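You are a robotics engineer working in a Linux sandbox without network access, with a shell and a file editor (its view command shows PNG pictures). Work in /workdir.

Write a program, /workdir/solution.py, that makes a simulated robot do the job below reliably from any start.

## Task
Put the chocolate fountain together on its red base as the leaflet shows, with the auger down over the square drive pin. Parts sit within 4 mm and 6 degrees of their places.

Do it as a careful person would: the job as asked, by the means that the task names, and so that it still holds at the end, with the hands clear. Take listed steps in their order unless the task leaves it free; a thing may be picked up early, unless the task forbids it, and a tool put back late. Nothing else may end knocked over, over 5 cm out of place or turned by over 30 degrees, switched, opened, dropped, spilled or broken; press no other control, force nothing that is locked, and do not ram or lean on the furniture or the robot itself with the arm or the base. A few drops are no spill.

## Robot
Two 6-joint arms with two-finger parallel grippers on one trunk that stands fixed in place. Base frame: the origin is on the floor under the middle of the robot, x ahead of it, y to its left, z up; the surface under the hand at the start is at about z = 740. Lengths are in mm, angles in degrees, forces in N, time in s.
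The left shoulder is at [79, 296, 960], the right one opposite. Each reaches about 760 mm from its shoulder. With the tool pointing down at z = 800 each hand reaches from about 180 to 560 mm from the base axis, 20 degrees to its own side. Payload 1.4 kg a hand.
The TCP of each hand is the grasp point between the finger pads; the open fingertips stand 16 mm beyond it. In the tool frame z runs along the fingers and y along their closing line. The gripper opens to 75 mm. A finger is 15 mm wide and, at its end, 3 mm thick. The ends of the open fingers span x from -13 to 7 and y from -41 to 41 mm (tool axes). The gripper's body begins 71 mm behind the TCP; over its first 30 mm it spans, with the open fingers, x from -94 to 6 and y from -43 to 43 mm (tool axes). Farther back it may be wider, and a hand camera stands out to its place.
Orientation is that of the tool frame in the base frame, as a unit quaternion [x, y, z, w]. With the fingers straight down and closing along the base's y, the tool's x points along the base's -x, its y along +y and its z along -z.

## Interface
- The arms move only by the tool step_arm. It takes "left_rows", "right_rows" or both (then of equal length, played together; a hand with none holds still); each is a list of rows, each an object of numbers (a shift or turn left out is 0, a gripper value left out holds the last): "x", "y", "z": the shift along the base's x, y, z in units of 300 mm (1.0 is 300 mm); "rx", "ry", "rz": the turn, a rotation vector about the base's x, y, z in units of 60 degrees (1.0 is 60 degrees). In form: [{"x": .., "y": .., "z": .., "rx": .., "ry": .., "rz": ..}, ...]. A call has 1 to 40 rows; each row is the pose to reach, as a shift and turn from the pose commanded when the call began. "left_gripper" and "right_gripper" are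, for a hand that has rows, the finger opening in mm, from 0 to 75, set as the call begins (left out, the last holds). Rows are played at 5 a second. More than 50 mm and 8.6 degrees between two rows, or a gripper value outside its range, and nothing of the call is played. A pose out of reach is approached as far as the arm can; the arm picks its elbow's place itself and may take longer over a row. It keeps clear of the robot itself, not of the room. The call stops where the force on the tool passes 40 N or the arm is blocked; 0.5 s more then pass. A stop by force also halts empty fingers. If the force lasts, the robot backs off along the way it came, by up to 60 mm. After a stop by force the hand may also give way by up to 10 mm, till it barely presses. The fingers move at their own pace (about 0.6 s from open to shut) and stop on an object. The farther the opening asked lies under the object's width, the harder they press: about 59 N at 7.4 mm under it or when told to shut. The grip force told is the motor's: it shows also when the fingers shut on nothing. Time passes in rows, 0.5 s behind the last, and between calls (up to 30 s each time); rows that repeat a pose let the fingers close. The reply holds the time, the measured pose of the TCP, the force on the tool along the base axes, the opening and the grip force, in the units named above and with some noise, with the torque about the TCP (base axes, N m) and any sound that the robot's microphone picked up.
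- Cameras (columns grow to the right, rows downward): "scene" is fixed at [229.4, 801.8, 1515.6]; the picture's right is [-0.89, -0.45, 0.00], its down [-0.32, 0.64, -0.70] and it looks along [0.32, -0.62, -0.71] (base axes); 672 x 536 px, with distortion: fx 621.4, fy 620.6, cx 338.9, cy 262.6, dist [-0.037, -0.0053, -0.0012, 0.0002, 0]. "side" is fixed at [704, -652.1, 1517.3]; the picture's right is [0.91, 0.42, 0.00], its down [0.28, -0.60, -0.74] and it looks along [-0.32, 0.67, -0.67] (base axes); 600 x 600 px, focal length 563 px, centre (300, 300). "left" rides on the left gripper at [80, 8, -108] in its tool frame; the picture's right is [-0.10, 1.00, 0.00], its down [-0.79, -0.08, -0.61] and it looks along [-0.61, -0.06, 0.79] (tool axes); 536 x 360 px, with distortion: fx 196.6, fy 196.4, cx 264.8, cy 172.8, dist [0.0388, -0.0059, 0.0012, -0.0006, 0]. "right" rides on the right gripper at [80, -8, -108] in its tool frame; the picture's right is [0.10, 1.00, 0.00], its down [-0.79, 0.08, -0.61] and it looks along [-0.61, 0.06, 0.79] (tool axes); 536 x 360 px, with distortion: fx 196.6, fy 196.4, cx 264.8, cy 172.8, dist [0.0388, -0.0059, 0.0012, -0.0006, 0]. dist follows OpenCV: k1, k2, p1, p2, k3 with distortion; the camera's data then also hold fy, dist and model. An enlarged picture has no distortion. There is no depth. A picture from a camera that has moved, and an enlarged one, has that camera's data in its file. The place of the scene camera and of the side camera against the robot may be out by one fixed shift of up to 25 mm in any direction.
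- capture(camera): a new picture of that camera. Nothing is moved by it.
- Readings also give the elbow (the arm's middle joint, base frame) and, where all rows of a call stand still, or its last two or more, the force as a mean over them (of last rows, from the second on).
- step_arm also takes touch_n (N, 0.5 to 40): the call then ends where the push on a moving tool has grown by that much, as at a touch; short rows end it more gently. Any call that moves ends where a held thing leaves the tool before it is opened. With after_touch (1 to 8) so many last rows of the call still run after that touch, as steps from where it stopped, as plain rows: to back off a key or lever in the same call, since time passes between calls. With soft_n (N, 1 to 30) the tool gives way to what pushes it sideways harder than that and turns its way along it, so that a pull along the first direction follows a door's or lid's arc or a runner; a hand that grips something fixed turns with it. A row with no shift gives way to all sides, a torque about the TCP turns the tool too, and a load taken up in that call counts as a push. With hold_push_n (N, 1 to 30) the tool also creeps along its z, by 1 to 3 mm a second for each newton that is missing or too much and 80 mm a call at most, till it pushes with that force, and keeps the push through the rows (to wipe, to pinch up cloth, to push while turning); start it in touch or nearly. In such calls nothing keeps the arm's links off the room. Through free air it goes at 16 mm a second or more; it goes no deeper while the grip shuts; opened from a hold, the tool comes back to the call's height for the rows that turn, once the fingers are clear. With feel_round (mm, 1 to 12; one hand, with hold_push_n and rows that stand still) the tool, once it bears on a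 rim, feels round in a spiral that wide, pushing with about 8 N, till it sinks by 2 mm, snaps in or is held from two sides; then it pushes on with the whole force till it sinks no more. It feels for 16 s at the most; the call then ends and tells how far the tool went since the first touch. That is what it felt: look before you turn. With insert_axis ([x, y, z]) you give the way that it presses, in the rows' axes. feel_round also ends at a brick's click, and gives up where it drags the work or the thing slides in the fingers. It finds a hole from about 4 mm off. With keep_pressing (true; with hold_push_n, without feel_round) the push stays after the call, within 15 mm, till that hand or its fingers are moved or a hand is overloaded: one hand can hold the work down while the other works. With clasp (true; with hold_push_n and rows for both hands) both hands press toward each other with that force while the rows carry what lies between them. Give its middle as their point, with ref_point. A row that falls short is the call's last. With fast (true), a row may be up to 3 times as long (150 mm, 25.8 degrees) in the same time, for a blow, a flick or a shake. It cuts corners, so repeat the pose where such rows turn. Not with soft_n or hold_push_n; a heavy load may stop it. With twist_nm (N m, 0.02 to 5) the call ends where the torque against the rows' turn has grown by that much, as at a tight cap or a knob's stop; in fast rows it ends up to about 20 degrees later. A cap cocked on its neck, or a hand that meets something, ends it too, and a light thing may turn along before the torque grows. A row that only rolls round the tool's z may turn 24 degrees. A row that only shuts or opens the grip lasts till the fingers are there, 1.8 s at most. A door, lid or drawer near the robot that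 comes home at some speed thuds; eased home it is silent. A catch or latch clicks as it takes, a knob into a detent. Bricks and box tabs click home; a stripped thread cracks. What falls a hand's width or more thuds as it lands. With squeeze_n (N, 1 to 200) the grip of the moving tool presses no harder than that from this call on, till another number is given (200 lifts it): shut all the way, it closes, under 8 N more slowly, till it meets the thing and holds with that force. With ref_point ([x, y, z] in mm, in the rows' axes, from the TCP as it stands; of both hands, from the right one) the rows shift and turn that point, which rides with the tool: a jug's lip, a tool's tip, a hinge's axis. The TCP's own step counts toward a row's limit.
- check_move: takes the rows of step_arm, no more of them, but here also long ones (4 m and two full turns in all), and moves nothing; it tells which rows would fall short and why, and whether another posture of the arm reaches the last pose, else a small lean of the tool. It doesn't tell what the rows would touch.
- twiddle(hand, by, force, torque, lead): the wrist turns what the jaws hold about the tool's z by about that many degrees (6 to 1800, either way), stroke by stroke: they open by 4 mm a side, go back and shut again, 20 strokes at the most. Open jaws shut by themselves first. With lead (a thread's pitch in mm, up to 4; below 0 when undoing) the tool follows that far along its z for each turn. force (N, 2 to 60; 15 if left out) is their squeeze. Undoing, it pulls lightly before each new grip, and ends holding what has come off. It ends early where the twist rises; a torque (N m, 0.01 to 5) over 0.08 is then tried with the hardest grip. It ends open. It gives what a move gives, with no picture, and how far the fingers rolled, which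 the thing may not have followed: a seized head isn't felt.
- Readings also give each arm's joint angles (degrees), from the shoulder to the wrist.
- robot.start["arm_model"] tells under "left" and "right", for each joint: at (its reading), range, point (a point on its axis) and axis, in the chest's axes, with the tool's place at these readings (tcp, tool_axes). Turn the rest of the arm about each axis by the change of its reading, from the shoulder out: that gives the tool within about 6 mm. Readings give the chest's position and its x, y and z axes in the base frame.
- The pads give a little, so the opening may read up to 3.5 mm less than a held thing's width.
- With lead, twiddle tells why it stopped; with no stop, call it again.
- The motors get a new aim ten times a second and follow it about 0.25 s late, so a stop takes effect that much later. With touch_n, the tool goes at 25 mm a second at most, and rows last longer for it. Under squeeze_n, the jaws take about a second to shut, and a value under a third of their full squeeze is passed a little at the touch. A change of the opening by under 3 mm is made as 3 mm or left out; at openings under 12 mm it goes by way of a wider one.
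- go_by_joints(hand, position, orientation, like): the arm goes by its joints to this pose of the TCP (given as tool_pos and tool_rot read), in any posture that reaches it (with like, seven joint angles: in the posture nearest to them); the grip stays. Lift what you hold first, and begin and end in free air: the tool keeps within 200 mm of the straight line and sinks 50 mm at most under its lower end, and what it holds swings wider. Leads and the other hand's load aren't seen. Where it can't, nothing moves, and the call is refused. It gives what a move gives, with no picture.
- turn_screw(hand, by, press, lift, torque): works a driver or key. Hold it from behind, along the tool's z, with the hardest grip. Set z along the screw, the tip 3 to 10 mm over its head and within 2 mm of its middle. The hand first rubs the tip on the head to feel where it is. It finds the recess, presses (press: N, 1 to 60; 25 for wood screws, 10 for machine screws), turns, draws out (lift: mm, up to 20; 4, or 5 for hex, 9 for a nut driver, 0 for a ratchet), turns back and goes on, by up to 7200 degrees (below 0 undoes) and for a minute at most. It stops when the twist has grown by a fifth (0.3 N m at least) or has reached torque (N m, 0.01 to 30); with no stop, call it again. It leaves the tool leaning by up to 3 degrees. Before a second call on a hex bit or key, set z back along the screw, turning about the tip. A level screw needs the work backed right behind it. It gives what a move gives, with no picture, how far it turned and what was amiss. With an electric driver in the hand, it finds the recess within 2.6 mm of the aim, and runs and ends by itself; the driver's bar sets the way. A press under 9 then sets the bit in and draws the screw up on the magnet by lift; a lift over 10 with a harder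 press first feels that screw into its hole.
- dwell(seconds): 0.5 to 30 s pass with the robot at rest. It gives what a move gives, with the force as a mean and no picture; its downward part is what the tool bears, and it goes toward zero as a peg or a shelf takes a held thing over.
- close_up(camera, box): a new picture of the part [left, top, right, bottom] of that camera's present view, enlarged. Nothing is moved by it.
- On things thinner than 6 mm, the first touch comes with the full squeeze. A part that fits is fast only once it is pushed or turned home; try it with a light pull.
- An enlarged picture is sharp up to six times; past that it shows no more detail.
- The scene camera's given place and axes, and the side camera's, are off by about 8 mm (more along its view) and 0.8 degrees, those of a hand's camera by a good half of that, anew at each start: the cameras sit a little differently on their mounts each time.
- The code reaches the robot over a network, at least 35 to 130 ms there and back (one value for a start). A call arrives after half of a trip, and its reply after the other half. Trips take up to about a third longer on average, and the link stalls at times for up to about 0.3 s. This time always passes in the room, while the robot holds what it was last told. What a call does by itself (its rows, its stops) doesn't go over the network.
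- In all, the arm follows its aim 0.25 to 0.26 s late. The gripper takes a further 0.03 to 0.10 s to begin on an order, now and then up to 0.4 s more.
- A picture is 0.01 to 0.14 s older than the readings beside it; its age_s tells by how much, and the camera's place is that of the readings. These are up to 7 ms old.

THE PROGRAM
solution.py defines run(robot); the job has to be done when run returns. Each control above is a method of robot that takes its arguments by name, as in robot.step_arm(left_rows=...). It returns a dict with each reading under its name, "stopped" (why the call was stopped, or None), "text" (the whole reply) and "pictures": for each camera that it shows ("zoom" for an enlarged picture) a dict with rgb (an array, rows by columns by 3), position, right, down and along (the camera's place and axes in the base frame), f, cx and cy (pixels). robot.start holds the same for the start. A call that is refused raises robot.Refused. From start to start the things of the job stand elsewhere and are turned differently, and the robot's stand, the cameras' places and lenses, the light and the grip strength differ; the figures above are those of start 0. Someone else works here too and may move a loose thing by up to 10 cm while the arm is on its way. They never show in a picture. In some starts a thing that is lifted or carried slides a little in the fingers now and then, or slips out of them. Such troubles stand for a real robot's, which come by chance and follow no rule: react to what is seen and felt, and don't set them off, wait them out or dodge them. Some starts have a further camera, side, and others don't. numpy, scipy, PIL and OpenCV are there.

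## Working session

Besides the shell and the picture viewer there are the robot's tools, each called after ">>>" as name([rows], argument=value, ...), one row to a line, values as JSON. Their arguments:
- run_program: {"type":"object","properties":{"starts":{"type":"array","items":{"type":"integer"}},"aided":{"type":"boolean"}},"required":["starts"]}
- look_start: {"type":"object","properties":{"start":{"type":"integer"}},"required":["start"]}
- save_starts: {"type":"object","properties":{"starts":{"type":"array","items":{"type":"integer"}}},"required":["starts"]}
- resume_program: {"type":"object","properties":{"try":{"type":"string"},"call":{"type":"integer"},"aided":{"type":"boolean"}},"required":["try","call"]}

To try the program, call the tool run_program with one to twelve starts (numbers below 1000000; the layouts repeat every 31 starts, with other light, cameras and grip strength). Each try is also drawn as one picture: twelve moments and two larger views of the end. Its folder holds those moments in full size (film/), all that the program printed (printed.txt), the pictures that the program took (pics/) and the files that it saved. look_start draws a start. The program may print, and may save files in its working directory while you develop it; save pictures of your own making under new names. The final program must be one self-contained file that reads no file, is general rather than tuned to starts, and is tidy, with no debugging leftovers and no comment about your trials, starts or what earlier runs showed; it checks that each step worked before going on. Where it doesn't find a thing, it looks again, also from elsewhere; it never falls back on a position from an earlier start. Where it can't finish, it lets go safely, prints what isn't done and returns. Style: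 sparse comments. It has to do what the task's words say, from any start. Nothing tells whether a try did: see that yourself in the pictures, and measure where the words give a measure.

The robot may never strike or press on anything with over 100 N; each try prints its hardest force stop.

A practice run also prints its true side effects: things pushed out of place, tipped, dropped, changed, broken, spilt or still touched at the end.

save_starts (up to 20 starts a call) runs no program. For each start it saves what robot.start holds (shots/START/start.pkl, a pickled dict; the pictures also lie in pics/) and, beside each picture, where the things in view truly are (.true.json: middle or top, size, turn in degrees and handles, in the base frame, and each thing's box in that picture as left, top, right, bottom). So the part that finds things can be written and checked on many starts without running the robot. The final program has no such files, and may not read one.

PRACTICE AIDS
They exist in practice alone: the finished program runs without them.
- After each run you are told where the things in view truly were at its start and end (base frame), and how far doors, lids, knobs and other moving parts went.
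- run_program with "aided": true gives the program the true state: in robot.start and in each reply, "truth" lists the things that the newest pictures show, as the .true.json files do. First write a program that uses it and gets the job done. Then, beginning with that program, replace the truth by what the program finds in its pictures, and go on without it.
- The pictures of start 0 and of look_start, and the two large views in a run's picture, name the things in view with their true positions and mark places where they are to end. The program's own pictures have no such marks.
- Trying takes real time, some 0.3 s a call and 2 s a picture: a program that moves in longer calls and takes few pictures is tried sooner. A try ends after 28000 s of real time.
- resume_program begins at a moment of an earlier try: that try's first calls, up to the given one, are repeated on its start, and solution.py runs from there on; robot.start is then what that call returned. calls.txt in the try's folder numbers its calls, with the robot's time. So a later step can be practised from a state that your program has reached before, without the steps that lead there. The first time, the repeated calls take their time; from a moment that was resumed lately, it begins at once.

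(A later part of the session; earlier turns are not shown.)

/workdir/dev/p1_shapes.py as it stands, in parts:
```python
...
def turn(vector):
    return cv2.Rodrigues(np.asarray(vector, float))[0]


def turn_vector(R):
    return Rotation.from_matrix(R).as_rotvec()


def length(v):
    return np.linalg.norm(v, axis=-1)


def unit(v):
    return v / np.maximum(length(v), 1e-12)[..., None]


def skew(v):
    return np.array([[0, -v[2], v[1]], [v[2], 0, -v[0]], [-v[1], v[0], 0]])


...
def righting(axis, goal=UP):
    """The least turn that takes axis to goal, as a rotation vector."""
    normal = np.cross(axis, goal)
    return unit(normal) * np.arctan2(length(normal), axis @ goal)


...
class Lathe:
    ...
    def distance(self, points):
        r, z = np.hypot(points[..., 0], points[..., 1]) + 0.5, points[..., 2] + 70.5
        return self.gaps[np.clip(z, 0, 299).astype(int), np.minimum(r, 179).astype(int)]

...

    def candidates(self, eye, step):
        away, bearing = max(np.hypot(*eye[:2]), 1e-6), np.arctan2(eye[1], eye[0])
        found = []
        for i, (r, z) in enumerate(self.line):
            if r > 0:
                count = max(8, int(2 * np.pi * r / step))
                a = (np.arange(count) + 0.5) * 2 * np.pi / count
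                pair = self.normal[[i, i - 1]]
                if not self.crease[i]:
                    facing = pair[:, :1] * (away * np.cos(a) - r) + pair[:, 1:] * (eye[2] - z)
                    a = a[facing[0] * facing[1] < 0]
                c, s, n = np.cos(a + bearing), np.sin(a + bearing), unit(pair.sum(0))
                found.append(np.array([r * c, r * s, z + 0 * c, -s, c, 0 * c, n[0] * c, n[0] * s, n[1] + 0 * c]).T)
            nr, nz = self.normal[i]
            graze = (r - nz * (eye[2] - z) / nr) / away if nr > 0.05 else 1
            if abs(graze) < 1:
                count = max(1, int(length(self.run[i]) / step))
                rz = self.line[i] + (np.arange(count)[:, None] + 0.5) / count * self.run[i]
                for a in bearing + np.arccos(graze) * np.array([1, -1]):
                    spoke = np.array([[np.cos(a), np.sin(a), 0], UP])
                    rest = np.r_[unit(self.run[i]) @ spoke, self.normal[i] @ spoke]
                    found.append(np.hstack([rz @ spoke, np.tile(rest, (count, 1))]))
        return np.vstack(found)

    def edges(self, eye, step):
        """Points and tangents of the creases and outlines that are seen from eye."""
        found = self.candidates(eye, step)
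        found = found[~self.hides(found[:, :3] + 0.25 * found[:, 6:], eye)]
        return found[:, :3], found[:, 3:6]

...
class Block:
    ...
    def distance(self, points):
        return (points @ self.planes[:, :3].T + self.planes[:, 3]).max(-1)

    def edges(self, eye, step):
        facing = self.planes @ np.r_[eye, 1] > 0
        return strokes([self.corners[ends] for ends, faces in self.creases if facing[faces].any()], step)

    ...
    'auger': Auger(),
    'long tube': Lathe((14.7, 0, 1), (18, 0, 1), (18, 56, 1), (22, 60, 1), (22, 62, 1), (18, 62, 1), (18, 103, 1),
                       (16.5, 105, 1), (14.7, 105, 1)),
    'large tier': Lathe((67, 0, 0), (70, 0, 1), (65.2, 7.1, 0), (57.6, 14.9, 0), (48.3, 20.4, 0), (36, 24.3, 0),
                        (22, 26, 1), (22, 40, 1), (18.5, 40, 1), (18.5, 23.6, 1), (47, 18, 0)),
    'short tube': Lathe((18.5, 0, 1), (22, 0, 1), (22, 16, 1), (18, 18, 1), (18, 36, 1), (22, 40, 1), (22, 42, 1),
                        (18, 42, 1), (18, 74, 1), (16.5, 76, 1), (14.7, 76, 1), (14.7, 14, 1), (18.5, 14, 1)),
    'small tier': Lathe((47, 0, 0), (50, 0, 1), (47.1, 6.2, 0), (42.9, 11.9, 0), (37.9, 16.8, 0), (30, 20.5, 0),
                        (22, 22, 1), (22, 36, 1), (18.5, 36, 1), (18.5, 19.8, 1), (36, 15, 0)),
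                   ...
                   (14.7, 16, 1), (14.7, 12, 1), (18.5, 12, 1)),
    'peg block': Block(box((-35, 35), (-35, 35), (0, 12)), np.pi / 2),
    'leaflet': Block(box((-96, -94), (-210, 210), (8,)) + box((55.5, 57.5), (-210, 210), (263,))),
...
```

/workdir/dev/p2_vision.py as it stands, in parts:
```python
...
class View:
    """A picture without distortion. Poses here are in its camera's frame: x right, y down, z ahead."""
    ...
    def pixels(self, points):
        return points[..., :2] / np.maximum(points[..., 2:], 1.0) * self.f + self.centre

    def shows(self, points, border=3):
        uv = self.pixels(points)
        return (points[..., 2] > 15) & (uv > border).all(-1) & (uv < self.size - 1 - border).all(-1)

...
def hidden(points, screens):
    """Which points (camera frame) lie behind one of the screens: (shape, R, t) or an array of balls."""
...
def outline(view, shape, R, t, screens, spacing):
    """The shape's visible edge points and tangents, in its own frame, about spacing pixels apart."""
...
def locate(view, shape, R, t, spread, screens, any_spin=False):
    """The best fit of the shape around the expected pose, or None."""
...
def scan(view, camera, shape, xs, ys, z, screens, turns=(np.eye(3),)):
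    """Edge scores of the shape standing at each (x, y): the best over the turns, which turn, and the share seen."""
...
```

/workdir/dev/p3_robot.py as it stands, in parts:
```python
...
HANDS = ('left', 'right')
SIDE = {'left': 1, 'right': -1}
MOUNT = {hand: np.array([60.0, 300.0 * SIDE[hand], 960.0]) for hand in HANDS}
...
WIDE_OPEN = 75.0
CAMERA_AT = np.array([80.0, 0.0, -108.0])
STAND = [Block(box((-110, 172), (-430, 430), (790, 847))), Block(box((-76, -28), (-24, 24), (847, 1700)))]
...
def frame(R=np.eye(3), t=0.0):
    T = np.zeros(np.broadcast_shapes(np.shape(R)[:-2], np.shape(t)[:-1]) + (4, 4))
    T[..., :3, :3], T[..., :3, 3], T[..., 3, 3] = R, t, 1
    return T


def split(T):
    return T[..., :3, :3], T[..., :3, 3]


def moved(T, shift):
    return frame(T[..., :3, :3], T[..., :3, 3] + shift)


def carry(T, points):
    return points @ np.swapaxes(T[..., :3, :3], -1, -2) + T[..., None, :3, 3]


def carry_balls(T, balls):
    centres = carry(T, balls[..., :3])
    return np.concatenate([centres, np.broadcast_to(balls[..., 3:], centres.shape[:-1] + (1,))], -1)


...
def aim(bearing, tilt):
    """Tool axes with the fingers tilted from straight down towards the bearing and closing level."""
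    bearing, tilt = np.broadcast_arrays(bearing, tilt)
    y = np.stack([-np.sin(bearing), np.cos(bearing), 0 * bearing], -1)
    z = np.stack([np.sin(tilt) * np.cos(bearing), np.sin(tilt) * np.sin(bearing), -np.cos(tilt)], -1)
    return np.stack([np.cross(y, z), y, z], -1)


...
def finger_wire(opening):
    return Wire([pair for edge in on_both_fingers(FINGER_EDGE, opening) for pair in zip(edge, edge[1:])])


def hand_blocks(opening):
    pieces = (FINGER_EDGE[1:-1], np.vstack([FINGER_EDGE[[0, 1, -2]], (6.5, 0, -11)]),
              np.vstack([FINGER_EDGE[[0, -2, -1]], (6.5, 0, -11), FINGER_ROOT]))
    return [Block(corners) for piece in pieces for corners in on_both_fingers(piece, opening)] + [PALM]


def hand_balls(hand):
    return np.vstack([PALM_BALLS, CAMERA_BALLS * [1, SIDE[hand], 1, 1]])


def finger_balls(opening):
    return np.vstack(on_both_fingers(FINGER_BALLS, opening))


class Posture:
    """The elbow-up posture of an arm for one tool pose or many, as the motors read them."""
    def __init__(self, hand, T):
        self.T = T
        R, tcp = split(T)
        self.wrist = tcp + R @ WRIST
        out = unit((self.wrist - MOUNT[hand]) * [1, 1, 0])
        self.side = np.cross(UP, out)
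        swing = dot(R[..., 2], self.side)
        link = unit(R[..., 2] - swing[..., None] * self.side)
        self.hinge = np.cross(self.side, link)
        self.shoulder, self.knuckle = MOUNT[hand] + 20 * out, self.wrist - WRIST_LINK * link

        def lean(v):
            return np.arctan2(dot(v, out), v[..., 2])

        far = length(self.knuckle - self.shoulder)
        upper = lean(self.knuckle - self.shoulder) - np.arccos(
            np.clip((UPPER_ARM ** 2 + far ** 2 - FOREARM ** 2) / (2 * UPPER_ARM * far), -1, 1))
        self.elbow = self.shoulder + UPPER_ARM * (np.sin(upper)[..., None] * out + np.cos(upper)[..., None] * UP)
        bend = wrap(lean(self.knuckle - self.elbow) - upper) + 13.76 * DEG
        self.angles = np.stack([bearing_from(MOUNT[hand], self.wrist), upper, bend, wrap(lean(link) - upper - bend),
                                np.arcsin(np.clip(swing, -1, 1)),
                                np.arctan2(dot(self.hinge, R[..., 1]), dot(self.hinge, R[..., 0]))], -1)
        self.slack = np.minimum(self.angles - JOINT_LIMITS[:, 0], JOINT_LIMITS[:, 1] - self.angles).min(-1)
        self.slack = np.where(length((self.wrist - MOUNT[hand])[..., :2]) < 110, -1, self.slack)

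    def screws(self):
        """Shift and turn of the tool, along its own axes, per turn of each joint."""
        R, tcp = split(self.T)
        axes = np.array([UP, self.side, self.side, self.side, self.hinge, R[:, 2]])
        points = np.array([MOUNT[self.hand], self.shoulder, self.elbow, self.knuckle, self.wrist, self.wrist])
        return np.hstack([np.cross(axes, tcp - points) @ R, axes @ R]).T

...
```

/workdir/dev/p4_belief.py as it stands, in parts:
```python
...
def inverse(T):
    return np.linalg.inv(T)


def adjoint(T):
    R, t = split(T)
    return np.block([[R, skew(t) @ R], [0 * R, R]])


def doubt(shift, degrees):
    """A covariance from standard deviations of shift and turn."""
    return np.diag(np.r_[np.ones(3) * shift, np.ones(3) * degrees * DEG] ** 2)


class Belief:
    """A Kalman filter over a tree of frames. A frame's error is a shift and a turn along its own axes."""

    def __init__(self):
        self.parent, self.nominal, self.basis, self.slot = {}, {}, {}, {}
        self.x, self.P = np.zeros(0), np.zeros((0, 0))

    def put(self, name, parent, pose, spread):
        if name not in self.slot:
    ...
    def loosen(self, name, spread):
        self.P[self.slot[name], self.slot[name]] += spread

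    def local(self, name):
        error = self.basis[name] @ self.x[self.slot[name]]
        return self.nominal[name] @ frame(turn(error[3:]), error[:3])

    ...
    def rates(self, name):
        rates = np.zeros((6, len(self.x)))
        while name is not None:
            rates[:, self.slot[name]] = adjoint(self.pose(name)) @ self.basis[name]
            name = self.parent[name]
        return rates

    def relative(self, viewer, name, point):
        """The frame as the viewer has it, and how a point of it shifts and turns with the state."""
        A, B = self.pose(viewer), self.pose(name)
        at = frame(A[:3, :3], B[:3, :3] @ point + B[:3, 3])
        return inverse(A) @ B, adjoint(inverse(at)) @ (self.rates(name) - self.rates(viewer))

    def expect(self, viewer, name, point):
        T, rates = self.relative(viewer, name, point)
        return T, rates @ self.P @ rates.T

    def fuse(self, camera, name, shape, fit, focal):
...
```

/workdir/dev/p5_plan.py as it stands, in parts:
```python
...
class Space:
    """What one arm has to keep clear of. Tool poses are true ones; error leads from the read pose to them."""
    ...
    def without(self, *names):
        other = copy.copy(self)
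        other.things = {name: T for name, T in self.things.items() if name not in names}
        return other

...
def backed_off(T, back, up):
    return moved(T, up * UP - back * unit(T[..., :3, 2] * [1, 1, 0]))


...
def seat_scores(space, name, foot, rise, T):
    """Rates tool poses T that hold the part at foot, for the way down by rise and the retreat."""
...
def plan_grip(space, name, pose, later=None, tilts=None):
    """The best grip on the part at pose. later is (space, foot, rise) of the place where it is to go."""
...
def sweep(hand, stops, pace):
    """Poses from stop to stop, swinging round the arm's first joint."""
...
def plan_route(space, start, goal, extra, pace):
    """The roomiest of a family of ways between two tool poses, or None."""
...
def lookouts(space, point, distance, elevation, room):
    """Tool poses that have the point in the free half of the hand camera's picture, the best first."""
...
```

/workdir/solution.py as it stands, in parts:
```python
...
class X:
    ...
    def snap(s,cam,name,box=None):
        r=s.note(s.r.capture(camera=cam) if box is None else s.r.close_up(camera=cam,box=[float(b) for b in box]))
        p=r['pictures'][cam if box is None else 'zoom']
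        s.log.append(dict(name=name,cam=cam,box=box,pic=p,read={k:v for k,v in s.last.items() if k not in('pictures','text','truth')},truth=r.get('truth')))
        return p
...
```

```bash
cd /workdir/dev; python3 - <<'EOF'
s=open('p4_belief.py').read()
s=s.replace('''    def local(self, name):''','''    def spin(self, name, angle):
        """Turns the frame about its z axis, and leaves that turn in doubt."""
        slot, R = self.slot[name], turn(UP * angle)
        back = adjoint(frame(R.T))
        self.nominal[name] = self.nominal[name] @ frame(R)
        self.x[slot], self.P[slot] = back @ self.x[slot], back @ self.P[slot]
        self.P[:, slot] = self.P[:, slot] @ back.T
        self.loosen(name, doubt(0, (0, 0, 8)))

    def local(self, name):''')
s=s.replace('''class Belief:''','''def narrowed(spread, rates, sigma):
    """The covariance once rates @ state is known to within sigma."""
    cross = spread @ rates.T
    return spread - cross @ np.linalg.solve(rates @ cross + sigma ** 2 * np.eye(len(rates)), cross.T)


class Belief:''')
open('p4_belief.py','w').write(s)
s=open('p3_robot.py').read()
s=s.replace("def hand_blocks(opening):","@functools.lru_cache\ndef hand_blocks(opening):")
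open('p3_robot.py','w').write(s)
EOF
cat > p6_cell.py <<'EOF'


# ---------------------------------------------------------------- seeing and moving

class Trouble(Exception):
    """A step didn't work out; the work may go on after a new look."""


ORIGIN = np.zeros(3)
ON_TABLE = doubt((300, 300, 0.2), (0.1, 0.1, 0))


def read_pose(reply, hand):
    return frame(Rotation.from_quat(reply[f'{hand}_tool_rot']).as_matrix(), reply[f'{hand}_tool_pos'])


def other_hand(hand):
    return HANDS[1 - HANDS.index(hand)]


class Cell:
    """The robot, with what it believes of itself and of the things on the table."""

    def __init__(self, robot):
        self.robot, self.belief = robot, Belief()
        self.lens = {camera: View(picture) for camera, picture in robot.start['pictures'].items()}
        self.fixed = [camera for camera in self.lens if camera not in HANDS]
        self.read = {hand: read_pose(robot.start, hand) for hand in HANDS}
        self.mount, self.opening, self.held = {}, {}, dict.fromkeys(HANDS)
        self.known, self.missed, self.unspun = set(), set(), set()
        for camera in self.fixed:
            view = self.lens[camera]
            self.belief.put(f'{camera} camera', None, frame(view.R, view.p), doubt((15, 15, 18), 0.7))
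        for hand in HANDS:
            self.mount[hand] = inverse(self.read[hand]) @ frame(self.lens[hand].R, self.lens[hand].p)
            self.belief.put(f'{hand} stand', None, frame(t=MOUNT[hand]), doubt(12, 0.3))
            self.belief.put(f'{hand} joints', f'{hand} stand', np.eye(4), doubt(1.5 * DEG, 3))
            self.belief.put(hand, f'{hand} joints', np.eye(4), doubt(3, 1))
            self.belief.put(f'{hand} camera', hand, self.mount[hand], doubt(4, 0.5))
        self.take_in(robot.start)
        for hand in HANDS:
            self.belief.P = narrowed(self.belief.P, self.belief.relative(None, hand, ORIGIN)[1][:3], 10)

    def take_in(self, reply):
        self.reply = reply
        for hand in HANDS:
            self.opening[hand] = reply[f'{hand}_opening']
            self.track(hand, read_pose(reply, hand))
        return reply

    def track(self, hand, T):
        step = inverse(self.read[hand]) @ T
        way = length(step[:3, 3]) + 3 * length(turn_vector(step[:3, :3])) / DEG
        self.belief.loosen(hand, doubt(0.5, 0.11) * way / 100 + doubt(0.2, 0.04) * min(way / 3, 1))
        self.read[hand] = T
        self.belief.nominal[f'{hand} joints'] = moved(T, -MOUNT[hand])
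        self.belief.basis[f'{hand} joints'] = Posture(hand, T).screws()

    def pose(self, name):
        return self.belief.pose(name)

    def place(self, name):
        return self.pose(name)[:3, 3]

    def error(self, hand):
        return inverse(self.read[hand]) @ self.pose(hand)

    def balls(self, hand):
        return np.vstack([carry_balls(self.pose(hand), hand_balls(hand)), Posture(hand, self.read[hand]).balls()])

    def family(self, name):
        return [name] + [other for other in SHAPES if self.belief.parent.get(other) == name]

    # ---- seeing

    def screens(self, camera):
        """All that may hide something from the camera, by name, in the camera's frame."""
        to_camera = inverse(self.pose(f'{camera} camera'))
        screens = {name: [(SHAPES[name], *split(to_camera @ self.pose(name)))] for name in self.known}
        screens['stand'] = [(solid, *split(to_camera)) for solid in STAND]
        for hand in HANDS:
            blocks = hand_blocks(round(self.opening[hand]))
            screens[hand] = [(block, *split(to_camera @ self.pose(hand))) for block in blocks]
            if hand != camera:
                screens[hand].append(carry_balls(to_camera, self.balls(hand)))
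        return screens

    def snap(self, camera, names=()):
        """A new picture, enlarged on the named things."""
        lens, corners = self.lens[camera], []
        for name in names:
            shape = SHAPES[name]
            T, spread = self.belief.expect(f'{camera} camera', name, shape.middle)
            points = carry(T, shape.edges(-T[:3, 3] @ T[:3, :3], 8)[0])
            margin = 3 + min(5 + 3 * np.sqrt(spread[0, 0] + spread[1, 1]), 45) * lens.f / length(points).mean()
            uv = lens.pixels(points[points[:, 2] > 15])
            corners += [uv - margin, uv + margin]
        corners = np.clip(np.vstack(corners or [[0, 0], lens.size]), 0, lens.size)
        share = max((np.ptp(corners, axis=0) / lens.size).max(), 1 / 6) if len(corners) else 1
        if share > 0.9:
            return View(self.robot.capture(camera=camera)['pictures'][camera])
        size = lens.size * share
        low = np.clip((corners.min(0) + corners.max(0) - size) / 2, 0, lens.size - size)
        return View(self.robot.close_up(camera=camera, box=np.r_[low, low + size].tolist())['pictures']['zoom'])

    def share_seen(self, camera, view, name, screens):
        shape = SHAPES[name]
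        T = inverse(self.pose(f'{camera} camera')) @ self.pose(name)
        middle = T[:3, :3] @ shape.middle + T[:3, 3]
        if middle[2] < 30 or shape.size * view.f / length(middle) < 11:
            return 0.0
        points = carry(T, shape.edges(-T[:3, 3] @ T[:3, :3], shape.size / 8)[0])
        seen = points[view.shows(points)]
        return (~hidden(seen, [s for other in screens if other != name for s in screens[other]])).sum() / len(points)

    def match(self, camera, view, name, screens, pinned=False):
        """Fits the thing's outline. pinned: its place in the picture is known better than the filter has it."""
        shape = SHAPES[name]
        T, spread = self.belief.expect(f'{camera} camera', name, shape.middle)
        if pinned:
            ray = unit(T[:3, :3] @ shape.middle + T[:3, 3])
            spread = narrowed(spread, np.pad(skew(ray), ((0, 0), (0, 3))), 2 + shape.size / 30)
        others = [s for other in screens if other != name for s in screens[other]]
        fit = locate(view, shape, *split(T), spread, others, name in self.unspun)
        if fit is not None and fit.count:
            fit.news = np.linalg.slogdet(np.eye(6) + fit.information @ spread)[1] / 2
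            return fit
        return None

    def accept(self, camera, view, name, fit):
        if name in self.unspun:
            T = inverse(self.pose(f'{camera} camera')) @ self.pose(name)
            self.belief.spin(name, turn_vector(T[:3, :3].T @ fit.R)[2])
            self.unspun.discard(name)
        self.belief.fuse(f'{camera} camera', name, SHAPES[name], fit, view.f)
        self.missed.discard(name)

    def study(self, camera, view):
        """Fits all known things in the picture, the largest first. Gives those that were there."""
        if camera in HANDS:
            self.track(camera, frame(view.R, view.p) @ inverse(self.mount[camera]))
        eye, seen = self.place(f'{camera} camera'), set()
        for name in sorted(self.known, key=lambda n: length(self.place(n) - eye) / min(SHAPES[n].size, 100)):
            screens = self.screens(camera)
            share = self.share_seen(camera, view, name, screens)
            fit = self.match(camera, view, name, screens) if share > 0.15 else None
            if fit is None:
                continue
            bold = np.clip((fit.news - 6) / 8, 0, 1)
            if fit.support > 0.36 + 0.12 * bold and share > 0.55 * bold and fit.strain < 5 and fit.count > 30:
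                self.accept(camera, view, name, fit)
                seen.add(name)
            elif share > 0.6 and fit.support < 0.25 and fit.count > 50:
                self.missed.add(name)
            DBG.fit(self, camera, view, name, fit, share, name in seen)  #D
        DBG.picture(self, camera, view)  #D
        return seen

    def look(self, *shots):
        """Takes and studies a picture for each (camera, names) in which one of the names can be seen."""
        self.take_in(self.robot.dwell(seconds=0.5))
        views = []
        for camera, names in shots:
            lens, screens = copy.copy(self.lens[camera]), self.screens(camera)
            lens.f, lens.centre, lens.size = 6 * lens.f, 6 * lens.centre, 6 * lens.size
            shown = [name for name in names if self.share_seen(camera, lens, name, screens) > 0.15]
            if shown or not names:
                views.append((camera, self.snap(camera, shown)))
        return set().union(*[self.study(camera, view) for camera, view in views])

    def calibrate_fingers(self, hand):
        wire, view = finger_wire(self.opening[hand]), self.snap(hand)
        T, spread = self.belief.expect(f'{hand} camera', hand, wire.middle)
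        fit = locate(view, wire, *split(T), spread, [])
        DBG.log('fingers', hand, fit and round(fit.support, 2))  #D
        if fit is not None and fit.support > 0.55:
            self.belief.fuse(f'{hand} camera', hand, wire, fit, view.f)
            return True
        return False

    def candidates(self, camera, view, name):
        """The likeliest poses of a lost thing on the table, as (score, name, pose)."""
        shape, eye = SHAPES[name], self.pose(f'{camera} camera')
        step = 10.0 if name == 'leaflet' else 3.0
        xs, ys = np.arange(190, 950, step), np.arange(-450, 760, step)
        angles = np.arange(-30, 31, 5) * DEG if name == 'leaflet' else np.arange(6) * shape.period / 6
        turns = [turn(UP * angle) for angle in np.unique(angles)]
        screens = [s for other, group in self.screens(camera).items() if other not in SHAPES for s in group]
        score, which, _ = scan(view, split(eye), shape, xs, ys, TABLE_Z, screens, turns)
        peaks = np.argwhere((score == cv2.dilate(score, np.ones((11, 11)))) & (score > 0.05))
        found = [(score[i, j], name, frame(turns[which[i, j]], [xs[i], ys[j], TABLE_Z])) for i, j in peaks]
        return sorted(found, key=lambda c: -c[0])[:40]

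    def vacant(self, camera, name, T):
        """Whether the thing could stand at T and be seen there, for all that is known."""
        middle = carry(T, SHAPES[name].middle[None])
        core = 0.7 * getattr(SHAPES[name], 'radius', 35)
        if any(SOLIDS[other].distance(carry(inverse(self.pose(other)), middle))[0] < core for other in self.known):
            return False
        middle = carry(inverse(self.pose(f'{camera} camera')), middle)
        return not hidden(middle, self.screens(camera).get('leaflet', []))[0]

    def comb(self, camera, names):
        """Searches one picture for lost things, and checks each find in an enlarged picture."""
        self.take_in(self.robot.dwell(seconds=0.5))
        view = self.snap(camera)
        self.study(camera, view)
        for name in names:
            options = [c for c in self.candidates(camera, view, name) if self.vacant(camera, name, c[2])]
            for score, _, T in [c for c in options[:3] if c[0] > 0.55 * options[0][0]]:
                self.belief.put(name, None, T, ON_TABLE + doubt(0, (0, 0, 6 * bool(SHAPES[name].period))))
                close, screens = self.snap(camera, [name]), self.screens(camera)
                fit = self.match(camera, close, name, screens, True)
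                good = fit and fit.support > 0.48 and self.share_seen(camera, close, name, screens) > 0.45
                DBG.log('candidate', camera, name, T[:2, 3], round(float(score), 2), fit and round(fit.support, 2), good)  #D
                fit and DBG.fit(self, camera, close, name, fit, 1, good)  #D
                DBG.picture(self, camera, close)  #D
                if good:
                    self.accept(camera, close, name, fit)
                    self.known.update(self.family(name))
                    break

    # ---- moving

    def space(self, hand, shared=True):
        """The surroundings of one arm. While a thing is lost, the floor rises to its height."""
        other = other_hand(hand)
        things = {name: self.pose(name) for name in self.known if name != self.held[hand]}
        others = np.vstack([self.balls(other), carry_balls(self.pose(other), finger_balls(self.opening[other]))])
        lost = set(PARTS) - self.known
        return Space(hand, self.error(hand), things, others if shared else None, TABLE_Z + 150 * bool(lost))

    def load(self, hand):
        """Balls round the fingers and what they hold, in the tool's frame."""
        balls, name = finger_balls(self.opening[hand]), self.held[hand]
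        return balls if name is None else np.vstack([balls, carry_balls(self.belief.local(name), SOLIDS[name].balls())])

    def play(self, hand, poses, **options):
        """Moves the hand through true poses. Gives why it was stopped, if it was."""
        poses = np.asarray(poses) @ inverse(self.error(hand))
        start = self.read[hand]
        for first in range(0, len(poses), 40):
            rows = [np.r_[(T[:3, 3] - start[:3, 3]) / 300, turn_vector(T[:3, :3] @ start[:3, :3].T) / (60 * DEG)]
                    for T in poses[first:first + 40]]
            rows = [dict(zip(('x', 'y', 'z', 'rx', 'ry', 'rz'), row.tolist())) for row in rows]
            reply = self.take_in(self.robot.step_arm(**{f'{hand}_rows': rows}, **options))
            DBG.move(self, hand, start, poses[first:first + 40], options, reply)  #D
            if reply['stopped']:
                return reply['stopped']
            start = poses[first:first + 40][-1]
        return None

    def shift(self, hand, goal, pace=20, **options):
        return self.play(hand, sweep(hand, [self.pose(hand), goal], pace), **options)

    def steer(self, hand, goal, point=ORIGIN, within=(0.5, 1.5), tries=6, **options):
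        """Corrects until the point of the tool is at its goal, level and upright within the given mm."""
        for _ in range(tries):
            now = self.pose(hand)
            miss = (carry(goal, point[None]) - carry(now, point[None]))[0]
            square = length(turn_vector(goal[:3, :3] @ now[:3, :3].T)) < 0.5 * DEG + 0.5 * DEG * within[0]
            if abs(miss[2]) < within[1]:
                if square and length(miss[:2]) < within[0]:
                    return True
                miss[2] = 0
            R = (now if square else goal)[:3, :3]
            if self.shift(hand, frame(R, carry(now, point[None])[0] + miss - R @ point), **options):
                return False
        return False

    def travel(self, hand, goal):
        pace = 22 if self.held[hand] else 32
        route = plan_route(self.space(hand), self.pose(hand), goal, self.load(hand), pace)
        if route is None:
            raise Trouble(f'no free way for the {hand} arm')
        stopped = self.play(hand, route)
        if stopped:
            raise Trouble(f'the {hand} arm was stopped: {stopped}')

    def grip(self, hand, opening):
        self.play(hand, [self.pose(hand)] * 5, **{f'{hand}_gripper': float(opening)})

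    def park(self, hand, bearing=28, reach=270):
        bearing *= DEG * SIDE[hand]
        goal = frame(aim(bearing, 35 * DEG), MOUNT[hand] + [reach * np.cos(bearing), reach * np.sin(bearing), 70])
        if length(goal[:3, 3] - self.place(hand)) > 30:
            self.travel(hand, goal)

    def in_sight(self, hand, T, points):
        """The share of the points that the hand's camera would see past the other arm and the leaflet."""
        eye = carry(T, CAMERA_AT[None])[0]
        screens = [carry_balls(frame(t=-eye), self.balls(other_hand(hand)))]
        screens += [(SHAPES[name], *split(moved(self.pose(name), -eye))) for name in self.known & {'leaflet'}]
        return 1 - hidden(points - eye, screens).mean()

    def view_from(self, hand, point, distance, elevation, room=40, skip=0):
        """Brings the hand's camera to bear on the point. Gives whether there was a way."""
        points = point + np.array(box((-25, 25), (-25, 25), (-25, 25)))
        poses = [T for T in lookouts(self.space(hand), point, distance, elevation, room)
                 if self.in_sight(hand, T, points) > 0.8]
        for T in poses[skip:skip + 6]:
            if plan_route(self.space(hand), self.pose(hand), T, self.load(hand), 32) is not None:
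                self.travel(hand, T)
                return True
        return False
EOF
cat > p7_job.py <<'EOF'


# ---------------------------------------------------------------- the job

LOOSE = ('base', 'leaflet', 'bowl', 'large tier', 'small tier', 'peg block', 'long tube', 'short tube', 'crown')
SEATED = doubt((0.4, 0.4, 0.3), (0.3, 0.3, 0))


class Builder(Cell):
    def __init__(self, robot):
        super().__init__(robot)
        self.built = []

    def lost(self):
        return [name for name in LOOSE if name not in self.known]

    def hunt(self):
        """Looks for all lost things, from ever new places."""
        def views():
            yield from self.fixed
            for bearing, reach in ((28, 270), (55, 240)):
                for hand in HANDS:
                    self.park(hand, bearing, reach)
                yield from self.fixed
            for skip, (x, y) in itertools.product((0, 8), itertools.product((450, 620, 330), (200, -50, 450, -250))):
                hand = 'left' if y > 0 else 'right'
                self.park(other_hand(hand))
                if self.view_from(hand, np.array([x, y, TABLE_Z]), 380, 50, skip=skip):
                    yield hand

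        if self.lost():
            for camera in views():
                self.comb(camera, self.lost())
                if 'peg block' in self.known and 'auger' not in self.known:
                    self.belief.put('auger', 'peg block', frame(t=12 * UP), doubt((0.7, 0.7, 0.3), (0.5, 0.5, 0)))
                    self.known.add('auger')
                    self.unspun.add('auger')
                if not self.lost():
                    return
            raise Trouble('not found: ' + ', '.join(self.lost()))

    def survey(self):
        for hand in HANDS:
            self.calibrate_fingers(hand)
            self.park(hand)
        self.hunt()
        self.look(*[(camera, ()) for camera in self.fixed])
        DBG.state(self, 'found')  #D
        for hand, name in (('right', 'large tier'), ('left', 'base')):
            self.view_from(hand, self.place(name) + 40 * UP, 330, 45, 60)
            self.look((hand, ()))
            DBG.state(self, 'calibrated ' + hand)  #D
            if hand == 'right':
                self.park(hand)
        self.view_from('left', self.place('base') + 100 * UP, 190, 35, 30)
        self.look(('left', ()))
        self.belief.put('pin', 'base', np.eye(4), doubt(0.1, 0))
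        self.known.add('pin')
        self.unspun.add('pin')
        self.look(('left', ['pin']))
        DBG.state(self, 'pin')  #D

    def top(self):
        return max([110] + [PARTS[name].seat + SOLIDS[name].height for name in self.built])

    def foot(self, name):
        return self.place('base') + UP * PARTS[name].seat

    def pick(self, name, plan):
        hand, part = plan.hand, PARTS[name]
        self.park(other_hand(hand))
        self.travel(hand, backed_off(self.pose(name) @ plan.grip, *plan.standoff))
        grip_axes = (self.pose(name) @ plan.grip)[:3, :3]
        self.look((hand, ()))
        if name not in self.look((hand, [name])):
            raise Trouble(f'the {name} is not where it was')

        def goal():
            T = self.pose(name)
            spin = turn_vector(grip_axes @ (T @ plan.grip)[:3, :3].T) @ T[:3, 2]
            return T @ frame(turn(UP * spin)) @ plan.grip

        self.shift(hand, moved(goal(), 12 * UP))
        self.look((hand, [name]))
        self.steer(hand, moved(goal(), 5 * UP), within=(1, 2), tries=2)
        self.steer(hand, goal(), within=(0.8, 0.8), touch_n=15)
        self.look((hand, [name]))
        self.steer(hand, goal(), within=(0.8, 0.8), touch_n=15)
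        DBG.log('grip miss', (inverse(goal()) @ self.pose(hand))[:3, 3].round(1))  #D
        self.grip(hand, 0)
        if abs(self.opening[hand] - part.width + 1) > 5:
            DBG.log('odd width', self.opening[hand])  #D
        T = inverse(self.pose(hand)) @ self.pose(name)
        R = turn(righting(T[:3, 2], unit(T[:3, 2] * [1, 0, 1]))) @ T[:3, :3]
        self.belief.put(name, hand, frame(R, T[:3, 3] * [1, 0, 1]), doubt(1.5, (2, 2, 5 * (name == 'auger'))))
        self.held[hand] = name
        self.belief.loosen(hand, doubt(1, 0.3))
        DBG.inhand(self, hand)  #D
        self.shift(hand, moved(self.pose(hand), 38 * UP), 10)
        self.look((hand, [name]))
        DBG.inhand(self, hand)  #D

    def holding(self, hand, T):
        return T @ inverse(self.belief.local(self.held[hand]))

    def install(self, name):
        hand, part = 'left', PARTS[name]
        space, rise = self.space(hand, False), self.top() - part.seat
        spins = np.arange(0, 360, 90 if name == 'auger' else 5) * DEG
        seats = self.pose('pin') @ frame(Rotation.from_rotvec(spins[:, None] * UP).as_matrix(), UP * part.seat)
        spin = spins[seat_scores(space, name, self.foot(name), rise + 35, self.holding(hand, seats)).argmax()]

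        def seat(height=0.0):
            return self.pose('pin') @ frame(turn(UP * spin), UP * (part.seat + height))

        def watch():
            self.belief.loosen(name, doubt(0.7, (1, 1, 1 * (name == 'auger'))))
            top = (self.built or ['base'])[-2:]
            self.look((hand, [name]), ('right', [name] + top), *[(camera, [name] + top) for camera in self.fixed])
            DBG.offset(self, name, seat())  #D

        def align(height):
            self.steer(hand, self.holding(hand, seat(height)), self.belief.local(name)[:3, 3], (0.35, 2.5))
            DBG.offset(self, name, seat())  #D

        self.travel(hand, self.holding(hand, seat(rise + 35)))
        self.view_from('right', self.place('base') + UP * (self.top() - 10), 280, 20)
        self.look(('right', ()))
        watch()
        align(rise + 9)
        watch()
        align(rise + 6)
        mouth = part.mouth - part.seat
        if rise > mouth + 15:
            self.lower(hand, name, seat, mouth + 6)
            watch()
            align(mouth + 4)
        self.lower(hand, name, seat, -6)
        watch()
        self.grip(hand, WIDE_OPEN)
        self.held[hand] = None
        self.belief.put(name, 'base', inverse(self.pose('base')) @ seat(), SEATED + doubt((0, 0, 3), (0, 0, 3 * (name == 'auger'))))
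        self.built.append(name)
        self.shift(hand, backed_off(self.pose(hand), *WAYS_IN[1]))
        self.look((hand, [name]), ('right', [name] + self.built[-3:]), *[(camera, [name]) for camera in self.fixed])
        DBG.offset(self, name, seat())  #D

    def lower(self, hand, name, seat, until):
        lag, foot = 0, self.belief.local(name)[:3, 3]
        while lag < 8:
            height = self.place(name)[2] - seat()[2, 3]
            if height < until + 1.5:
                break
            step = min(np.clip(height / 3, 3, 12), height - until)
            stopped = self.shift(hand, self.holding(hand, seat(height - step)), touch_n=15)
            gone = height - (self.place(name)[2] - seat()[2, 3])
            lag = max(lag + step - gone - 0.3, 0)
            DBG.offset(self, name, seat(), f'lag {lag:.1f}')  #D
            if stopped:
                break

    def build(self):
        self.survey()
        for name, part in PARTS.items():
            DBG.log('=====', name)  #D
            space = self.space('left', False)
            plan = plan_grip(space, name, self.pose(name), (space.without(name), self.foot(name), self.top() + 35 - part.seat))
            if plan is None:
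                raise Trouble(f'no grip on the {name}')
            DBG.log('plan', round(plan.score, 1), plan.standoff)  #D
            self.pick(name, plan)
            self.install(name)
            DBG.state(self, name)  #D


def run(robot):
    builder = Builder(robot)
    try:
        builder.build()
    except Trouble as trouble:
        print(trouble)
EOF
cat > debug.py <<'EOF'


import os, time, traceback, pickle
np.set_printoptions(precision=1, suppress=True, linewidth=200)
TRUE = {'fountain base':'base','fountain bowl':'bowl','long tower tube':'long tube','short tower tube':'short tube','large fountain tier':'large tier','small fountain tier':'small tier','fountain crown':'crown','fountain auger':'auger','peg block':'peg block','fountain leaflet':'leaflet'}
class Debug:
    def start(s, robot):
        s.f = open('log.txt', 'w', buffering=1); s.n = 0; s.fits = []; s.truth = {}; s.calls = 0; os.makedirs('dbg', exist_ok=True); s.t0 = time.process_time()
        s.note(robot.start)
        class Spy:
            start, Refused = robot.start, robot.Refused
            def __getattr__(_, k):
                def call(**kw):
                    s.calls += 1
                    return s.note(getattr(robot, k)(**kw))
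                return call
        return Spy()
    def note(s, r):
        for t in r.get('truth') or []:
            n = TRUE.get(t['name'], t['name']); old = s.truth.get(n); s.truth[n] = t
            if old and s.f and (np.abs(np.array(old['centre']) - t['centre']).max() > 1.5 or abs(old['tilt'] - t['tilt']) > 1): s.log('   TRUE', n, t['centre'], t['foot_top_z'], 'tilt', t['tilt'], 'yaw', t['yaw'])
        return r
    def log(s, *a): print(f'{s.calls:3d}', *a, file=s.f)
    def fit(s, cell, camera, view, name, fit, share, ok): s.fits.append((name, fit, share, ok))
    def picture(s, cell, camera, view):
        im = np.ascontiguousarray(view.rgb[:, :, ::-1]).copy(); scr = cell.screens(camera)
        for name, f, share, ok in s.fits:
            P, _ = outline(view, SHAPES[name], f.R, f.t, [x for o in scr if o != name for x in scr[o]], 6)
            for u in view.pixels(P @ f.R.T + f.t).round().astype(int): im[u[1], u[0]:u[0] + 2] = (0, 255, 255) if ok else (255, 0, 255)
        if camera in HANDS: im = im[::-1, ::-1]
        cv2.imwrite(f'dbg/{s.n:03d}.jpg', im, [cv2.IMWRITE_JPEG_QUALITY, 88])
        s.log(f'pic {s.n} {camera} x{view.f / cell.lens[camera].f:.1f}', ' '.join(f"{'' if ok else '!'}{''.join(w[:2] for w in n.split())}{f.support * 100:.0f}/{share * 100:.0f}/s{f.strain:.0f}n{f.news:.0f}" for n, f, share, ok in s.fits))
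        s.n += 1; s.fits = []
    def move(s, cell, hand, start, poses, options, r):
        e = cell.read[hand][:3, 3] - poses[-1][:3, 3]; a = turn_vector(cell.read[hand][:3, :3] @ poses[-1][:3, :3].T) / DEG
        s.log(f' mv {hand[0]} {len(poses)}r', poses[-1][:3, 3] - start[:3, 3], 'err', e, a, 'F', np.array(r[hand + '_ft_force']).round().astype(int), 'op', r[hand + '_opening'], *(['STOP', r['stopped']] if r['stopped'] else []), *[w for w in r['text'].split('\n') if 'sound' in w.lower() or 'heard' in w.lower()])
    def state(s, cell, what):
        o = []
        for n in sorted(cell.known):
            T = cell.pose(n); t = s.truth.get(n)
            o.append(f"{n} {T[:3, 3].round().astype(int) if not t else np.r_[(T[:3, :3] @ SHAPES[n].middle + T[:3, 3])[:2] - t['centre'][:2], T[2, 3] - t['foot_top_z'][0]]}" + (f" yaw {np.arctan2(T[1, 0], T[0, 0]) / DEG:.1f}" if SHAPES[n].period else ''))
        s.log('STATE', what, f'cpu {time.process_time() - s.t0:.0f}', '; '.join(o), '| err', *[np.r_[cell.place(h) - cell.read[h][:3, 3], turn_vector(cell.error(h)[:3, :3]) / DEG] for h in HANDS])
    def inhand(s, cell, hand):
        n = cell.held[hand]; T = cell.belief.local(n); s.log('inhand', T[:3, 3], 'tilt', np.round([np.arctan2(-T[0, 2], -T[2, 2]) / DEG, np.arcsin(T[1, 2]) / DEG], 1), 'spin', round(np.arctan2(T[1, 0], T[1, 1]) / DEG, 1))
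    def offset(s, cell, name, seat, more=''):
        T = cell.pose(name); S = cell.belief.expect('base', name, ORIGIN)[1]
        s.log('  off', T[:3, 3] - seat[:3, 3], 'rot', turn_vector(T[:3, :3] @ seat[:3, :3].T) / DEG, 'sd', np.round(np.sqrt(np.diag(S))[:3], 2).tolist(), more)
DBG = Debug()
_run = run
def run(robot):
    spy = DBG.start(robot)
    try: _run(spy)
    except Exception:
        DBG.log(traceback.format_exc()); print(traceback.format_exc()[-600:])
    DBG.log('END cpu', round(time.process_time() - DBG.t0))
EOF
cat > build.py <<'EOF'
import sys,glob,re
src=''.join(open(f).read() for f in sorted(glob.glob('/workdir/dev/p[0-9]_*.py')))
if 'final' in sys.argv: src=''.join(l for l in src.splitlines(True) if not l.rstrip().endswith('#D'))
else: src+=open('/workdir/dev/debug.py').read()
compile(src,'solution.py','exec'); open('/workdir/solution.py','w').write(src); print(src.count('\n'),'lines')
EOF
python3 build.py; df -h /workdir | tail -1
```

```text
1416 lines
/dev/vda        252G  1.8G   80G   3% /
```

>>> run_program(starts=[2], aided=true)

```text
start 2: the program ran to its end; ended at 0 s after 0 calls; force stops 0; side effects: none; picture: runs/006_start2/film.png
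truly, at the start (base frame, mm): fountain base middle [471.0, 259.0, 795.0], turned -87.0 degrees; fountain bowl middle [406.0, 588.0, 760.0], turned 178.0 degrees; fountain auger middle [509.0, 418.0, 825.0], turned -55.0 degrees; long tower tube middle [669.0, 291.0, 792.0], turned 139.0 degrees; large fountain tier middle [368.0, 36.0, 760.0], turned -81.0 degrees; short tower tube middle [373.0, 383.0, 778.0], turned 86.0 degrees; small fountain tier middle [341.0, -147.0, 758.0], turned 80.0 degrees; fountain crown middle [459.0, -127.0, 755.0], turned 48.0 degrees; peg block middle [509.0, 418.0, 755.0], turned -55.0 degrees
truly, at the end (base frame, mm): fountain base middle [471.0, 259.0, 795.0], turned -87.0 degrees; fountain bowl middle [406.0, 588.0, 760.0], turned 178.0 degrees; fountain auger middle [509.0, 418.0, 825.0], turned -55.0 degrees; long tower tube middle [669.0, 291.0, 792.0], turned 139.0 degrees; large fountain tier middle [368.0, 36.0, 760.0], turned -81.0 degrees; short tower tube middle [373.0, 383.0, 778.0], turned 86.0 degrees; small fountain tier middle [341.0, -147.0, 758.0], turned 80.0 degrees; fountain crown middle [459.0, -127.0, 755.0], turned 48.0 degrees; peg block middle [509.0, 418.0, 755.0], turned -55.0 degrees
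n(robot.start)
    ~~~~~~~~~~~~^^^^^^^^^^^^^
  File "solution.py", line 923, in take_in
    self.track(hand, read_pose(reply, hand))
    ~~~~~~~~~~^^^^^^^^^^^^^^^^^^^^^^^^^^^^^^
  File "solution.py", line 932, in track
    self.belief.basis[f'{hand} joints'] = Posture(hand, T).screws()
                                          ~~~~~~~~~~~~~~~~~~~~~~~^^
  File "solution.py", line 606, in screws
    points = np.array([MOUNT[self.hand], self.shoulder, self.elbow, self.knuckle, self.wrist, self.wrist])
                             ^^^^^^^^^
AttributeError: 'Posture' object has no attribute 'hand'
```

```bash
cd /workdir/dev; sed -i 's/^        self.T = T$/        self.hand, self.T = hand, T/' p3_robot.py; python3 build.py
cat > fake.py <<'EOF'
# smoke test without the robot: start pictures only
import pickle,sys,os,numpy as np,cv2
os.makedirs('/tmp/fk',exist_ok=True); os.chdir('/tmp/fk')
exec(open('/workdir/solution.py').read())
class R:
    class Refused(Exception): pass
    def __init__(s,n): s.start=pickle.load(open(f'/workdir/shots/{n}/start.pkl','rb'))
    def dwell(s,**k): return s.start
    def step_arm(s,**k): return s.start
    def capture(s,camera): return s.start
    def close_up(s,camera,box):
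        p=s.start['pictures'][camera]; v=View(p); k=v.size[0]/(box[2]-box[0])
        im=cv2.warpAffine(v.rgb,np.array([[k,0,(.5-box[0])*k-.5],[0,k,(.5-box[1])*k-.5]]),tuple(v.size),flags=cv2.INTER_CUBIC)
        return {'pictures':{'zoom':dict(p,rgb=im,dist=None,f=p['f']*k,cx=(p['cx']-box[0])*k,cy=(p['cy']-box[1])*k)}}
run(R(int(sys.argv[1])))
EOF
timeout 500 python3 fake.py 2; cut -c1-220 /tmp/fk/log.txt | head -50
```

```text
1416 lines
not found: base, peg block, long tube, short tube, crown
  1 fingers left 0.92
  2  mv l 13r [ 12.8 153.4  44.5] err [ -12.8 -153.4  -44.5] [ -8.3  34.2 -27.1] F [0 0 0] op 74.9
  3 fingers right 0.85
  4  mv r 27r [  26.8 -408.7   44.9] err [-26.8 408.7 -44.9] [ 8.9 34.4 27.3] F [0 0 0] op 74.9
  6 pic 0 scene x1.0 
  7 candidate scene base [490. 279.] 0.28 0.43 False
  7 pic 1 scene x3.8 !ba43/100/s2n17
  8 candidate scene base [481. 324.] 0.2 0.16 False
  8 pic 2 scene x3.9 !ba16/100/s2n13
  9 candidate scene leaflet [760.   0.] 0.2 0.72 True
  9 pic 3 scene x2.0 le72/100/s3n26
 10 candidate scene bowl [418. 582.] 0.25 0.45 False
 10 pic 4 scene x4.4 !bo45/100/s2n16
 11 candidate scene large tier [370.  42.] 0.26 0.52 True
 11 pic 5 scene x4.2 lati52/100/s7n14
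 12 candidate scene small tier [ 340. -135.] 0.24 0.48 True
 12 pic 6 scene x4.6 smti48/100/s5n13
 13 candidate scene peg block [514. 417.] 0.26 0.41 False
 13 pic 7 scene x6.0 !pebl41/100/s4n16
 14 candidate scene peg block [ 358. -402.] 0.18 0.19 False
 14 pic 8 scene x5.4 !pebl19/100/s1n13
 15 candidate scene peg block [349. 750.] 0.16 0.11 False
 15 pic 9 scene x6.0 !pebl11/100/s1n11
 16 candidate scene long tube [673. 288.] 0.34 0.29 False
 16 pic 10 scene x5.3 !lotu29/100/s3n13
 17 candidate scene long tube [388.  18.] 0.25 0.17 False
 17 pic 11 scene x5.2 !lotu17/100/s1n10
 18 candidate scene long tube [388. 360.] 0.23 0.16 False
 18 pic 12 scene x5.4 !lotu16/100/s2n11
 19 candidate scene short tube [379. 387.] 0.31 0.32 False
 19 pic 13 scene x5.9 !shtu32/100/s3n12
 20 candidate scene short tube [676. 306.] 0.24 0.19 False
 20 pic 14 scene x5.8 !shtu19/100/s2n11
 21 candidate scene short tube [ 454. -126.] 0.17 0.14 False
 21 pic 15 scene x5.4 !shtu14/100/s1n11
 22 candidate scene crown [ 457. -120.] 0.36 0.46 False
 22 pic 16 scene x5.5 !cr46/100/s3n11
 24 pic 17 side x1.0 le77/81/s1n16 lati66/91/s5n4 smti50/51/s1n1
 25 candidate side base [469. 261.] 0.25 0.35 False
 25 pic 18 side x4.7 !ba35/100/s3n15
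 26 candidate side bowl [406. 594.] 0.21 0.58 True
 26 pic 19 side x2.9 bo58/100/s5n18
 27 candidate side peg block [502. 420.] 0.22 0.41 False
 27 pic 20 side x5.8 !pebl41/100/s3n15
 28 candidate side peg block [ 766. -420.] 0.21 0.27 False
 28 pic 21 side x6.0 !pebl27/100/s2n9
 29 candidate side peg block [ 562. -417.] 0.2 0.13 False
 29 pic 22 side x6.0 !pebl13/100/s1n10
 30 candidate side long tube [664. 291.] 0.14 0.23 False
 30 pic 23 side x6.0 !lotu23/100/s2n11
```

>>> run_program(starts=[2], aided=true)

```text
start 2: the program ran to its end; ended at 31 s after 33 calls; force stops 0; side effects: none; picture: runs/007_start2/film.png
truly, at the start (base frame, mm): fountain base middle [471.0, 259.0, 795.0], turned -87.0 degrees; fountain bowl middle [406.0, 588.0, 760.0], turned 178.0 degrees; fountain auger middle [509.0, 418.0, 825.0], turned -55.0 degrees; long tower tube middle [669.0, 291.0, 792.0], turned 139.0 degrees; large fountain tier middle [368.0, 36.0, 760.0], turned -81.0 degrees; short tower tube middle [373.0, 383.0, 778.0], turned 86.0 degrees; small fountain tier middle [341.0, -147.0, 758.0], turned 80.0 degrees; fountain crown middle [459.0, -127.0, 755.0], turned 48.0 degrees; peg block middle [509.0, 418.0, 755.0], turned -55.0 degrees
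truly, at the end (base frame, mm): fountain base middle [471.0, 259.0, 795.0], turned -87.0 degrees; fountain bowl middle [406.0, 588.0, 760.0], turned 178.0 degrees; fountain auger middle [509.0, 418.0, 825.0], turned -55.0 degrees; long tower tube middle [669.0, 291.0, 792.0], turned 139.0 degrees; large fountain tier middle [368.0, 36.0, 760.0], turned -81.0 degrees; short tower tube middle [373.0, 383.0, 778.0], turned 86.0 degrees; small fountain tier middle [341.0, -147.0, 758.0], turned 80.0 degrees; fountain crown middle [459.0, -127.0, 755.0], turned 48.0 degrees; peg block middle [509.0, 418.0, 755.0], turned -55.0 degrees; red plug middle [404.0, -735.0, 747.0], turned -90.0 degrees
no grip on the bowl
```

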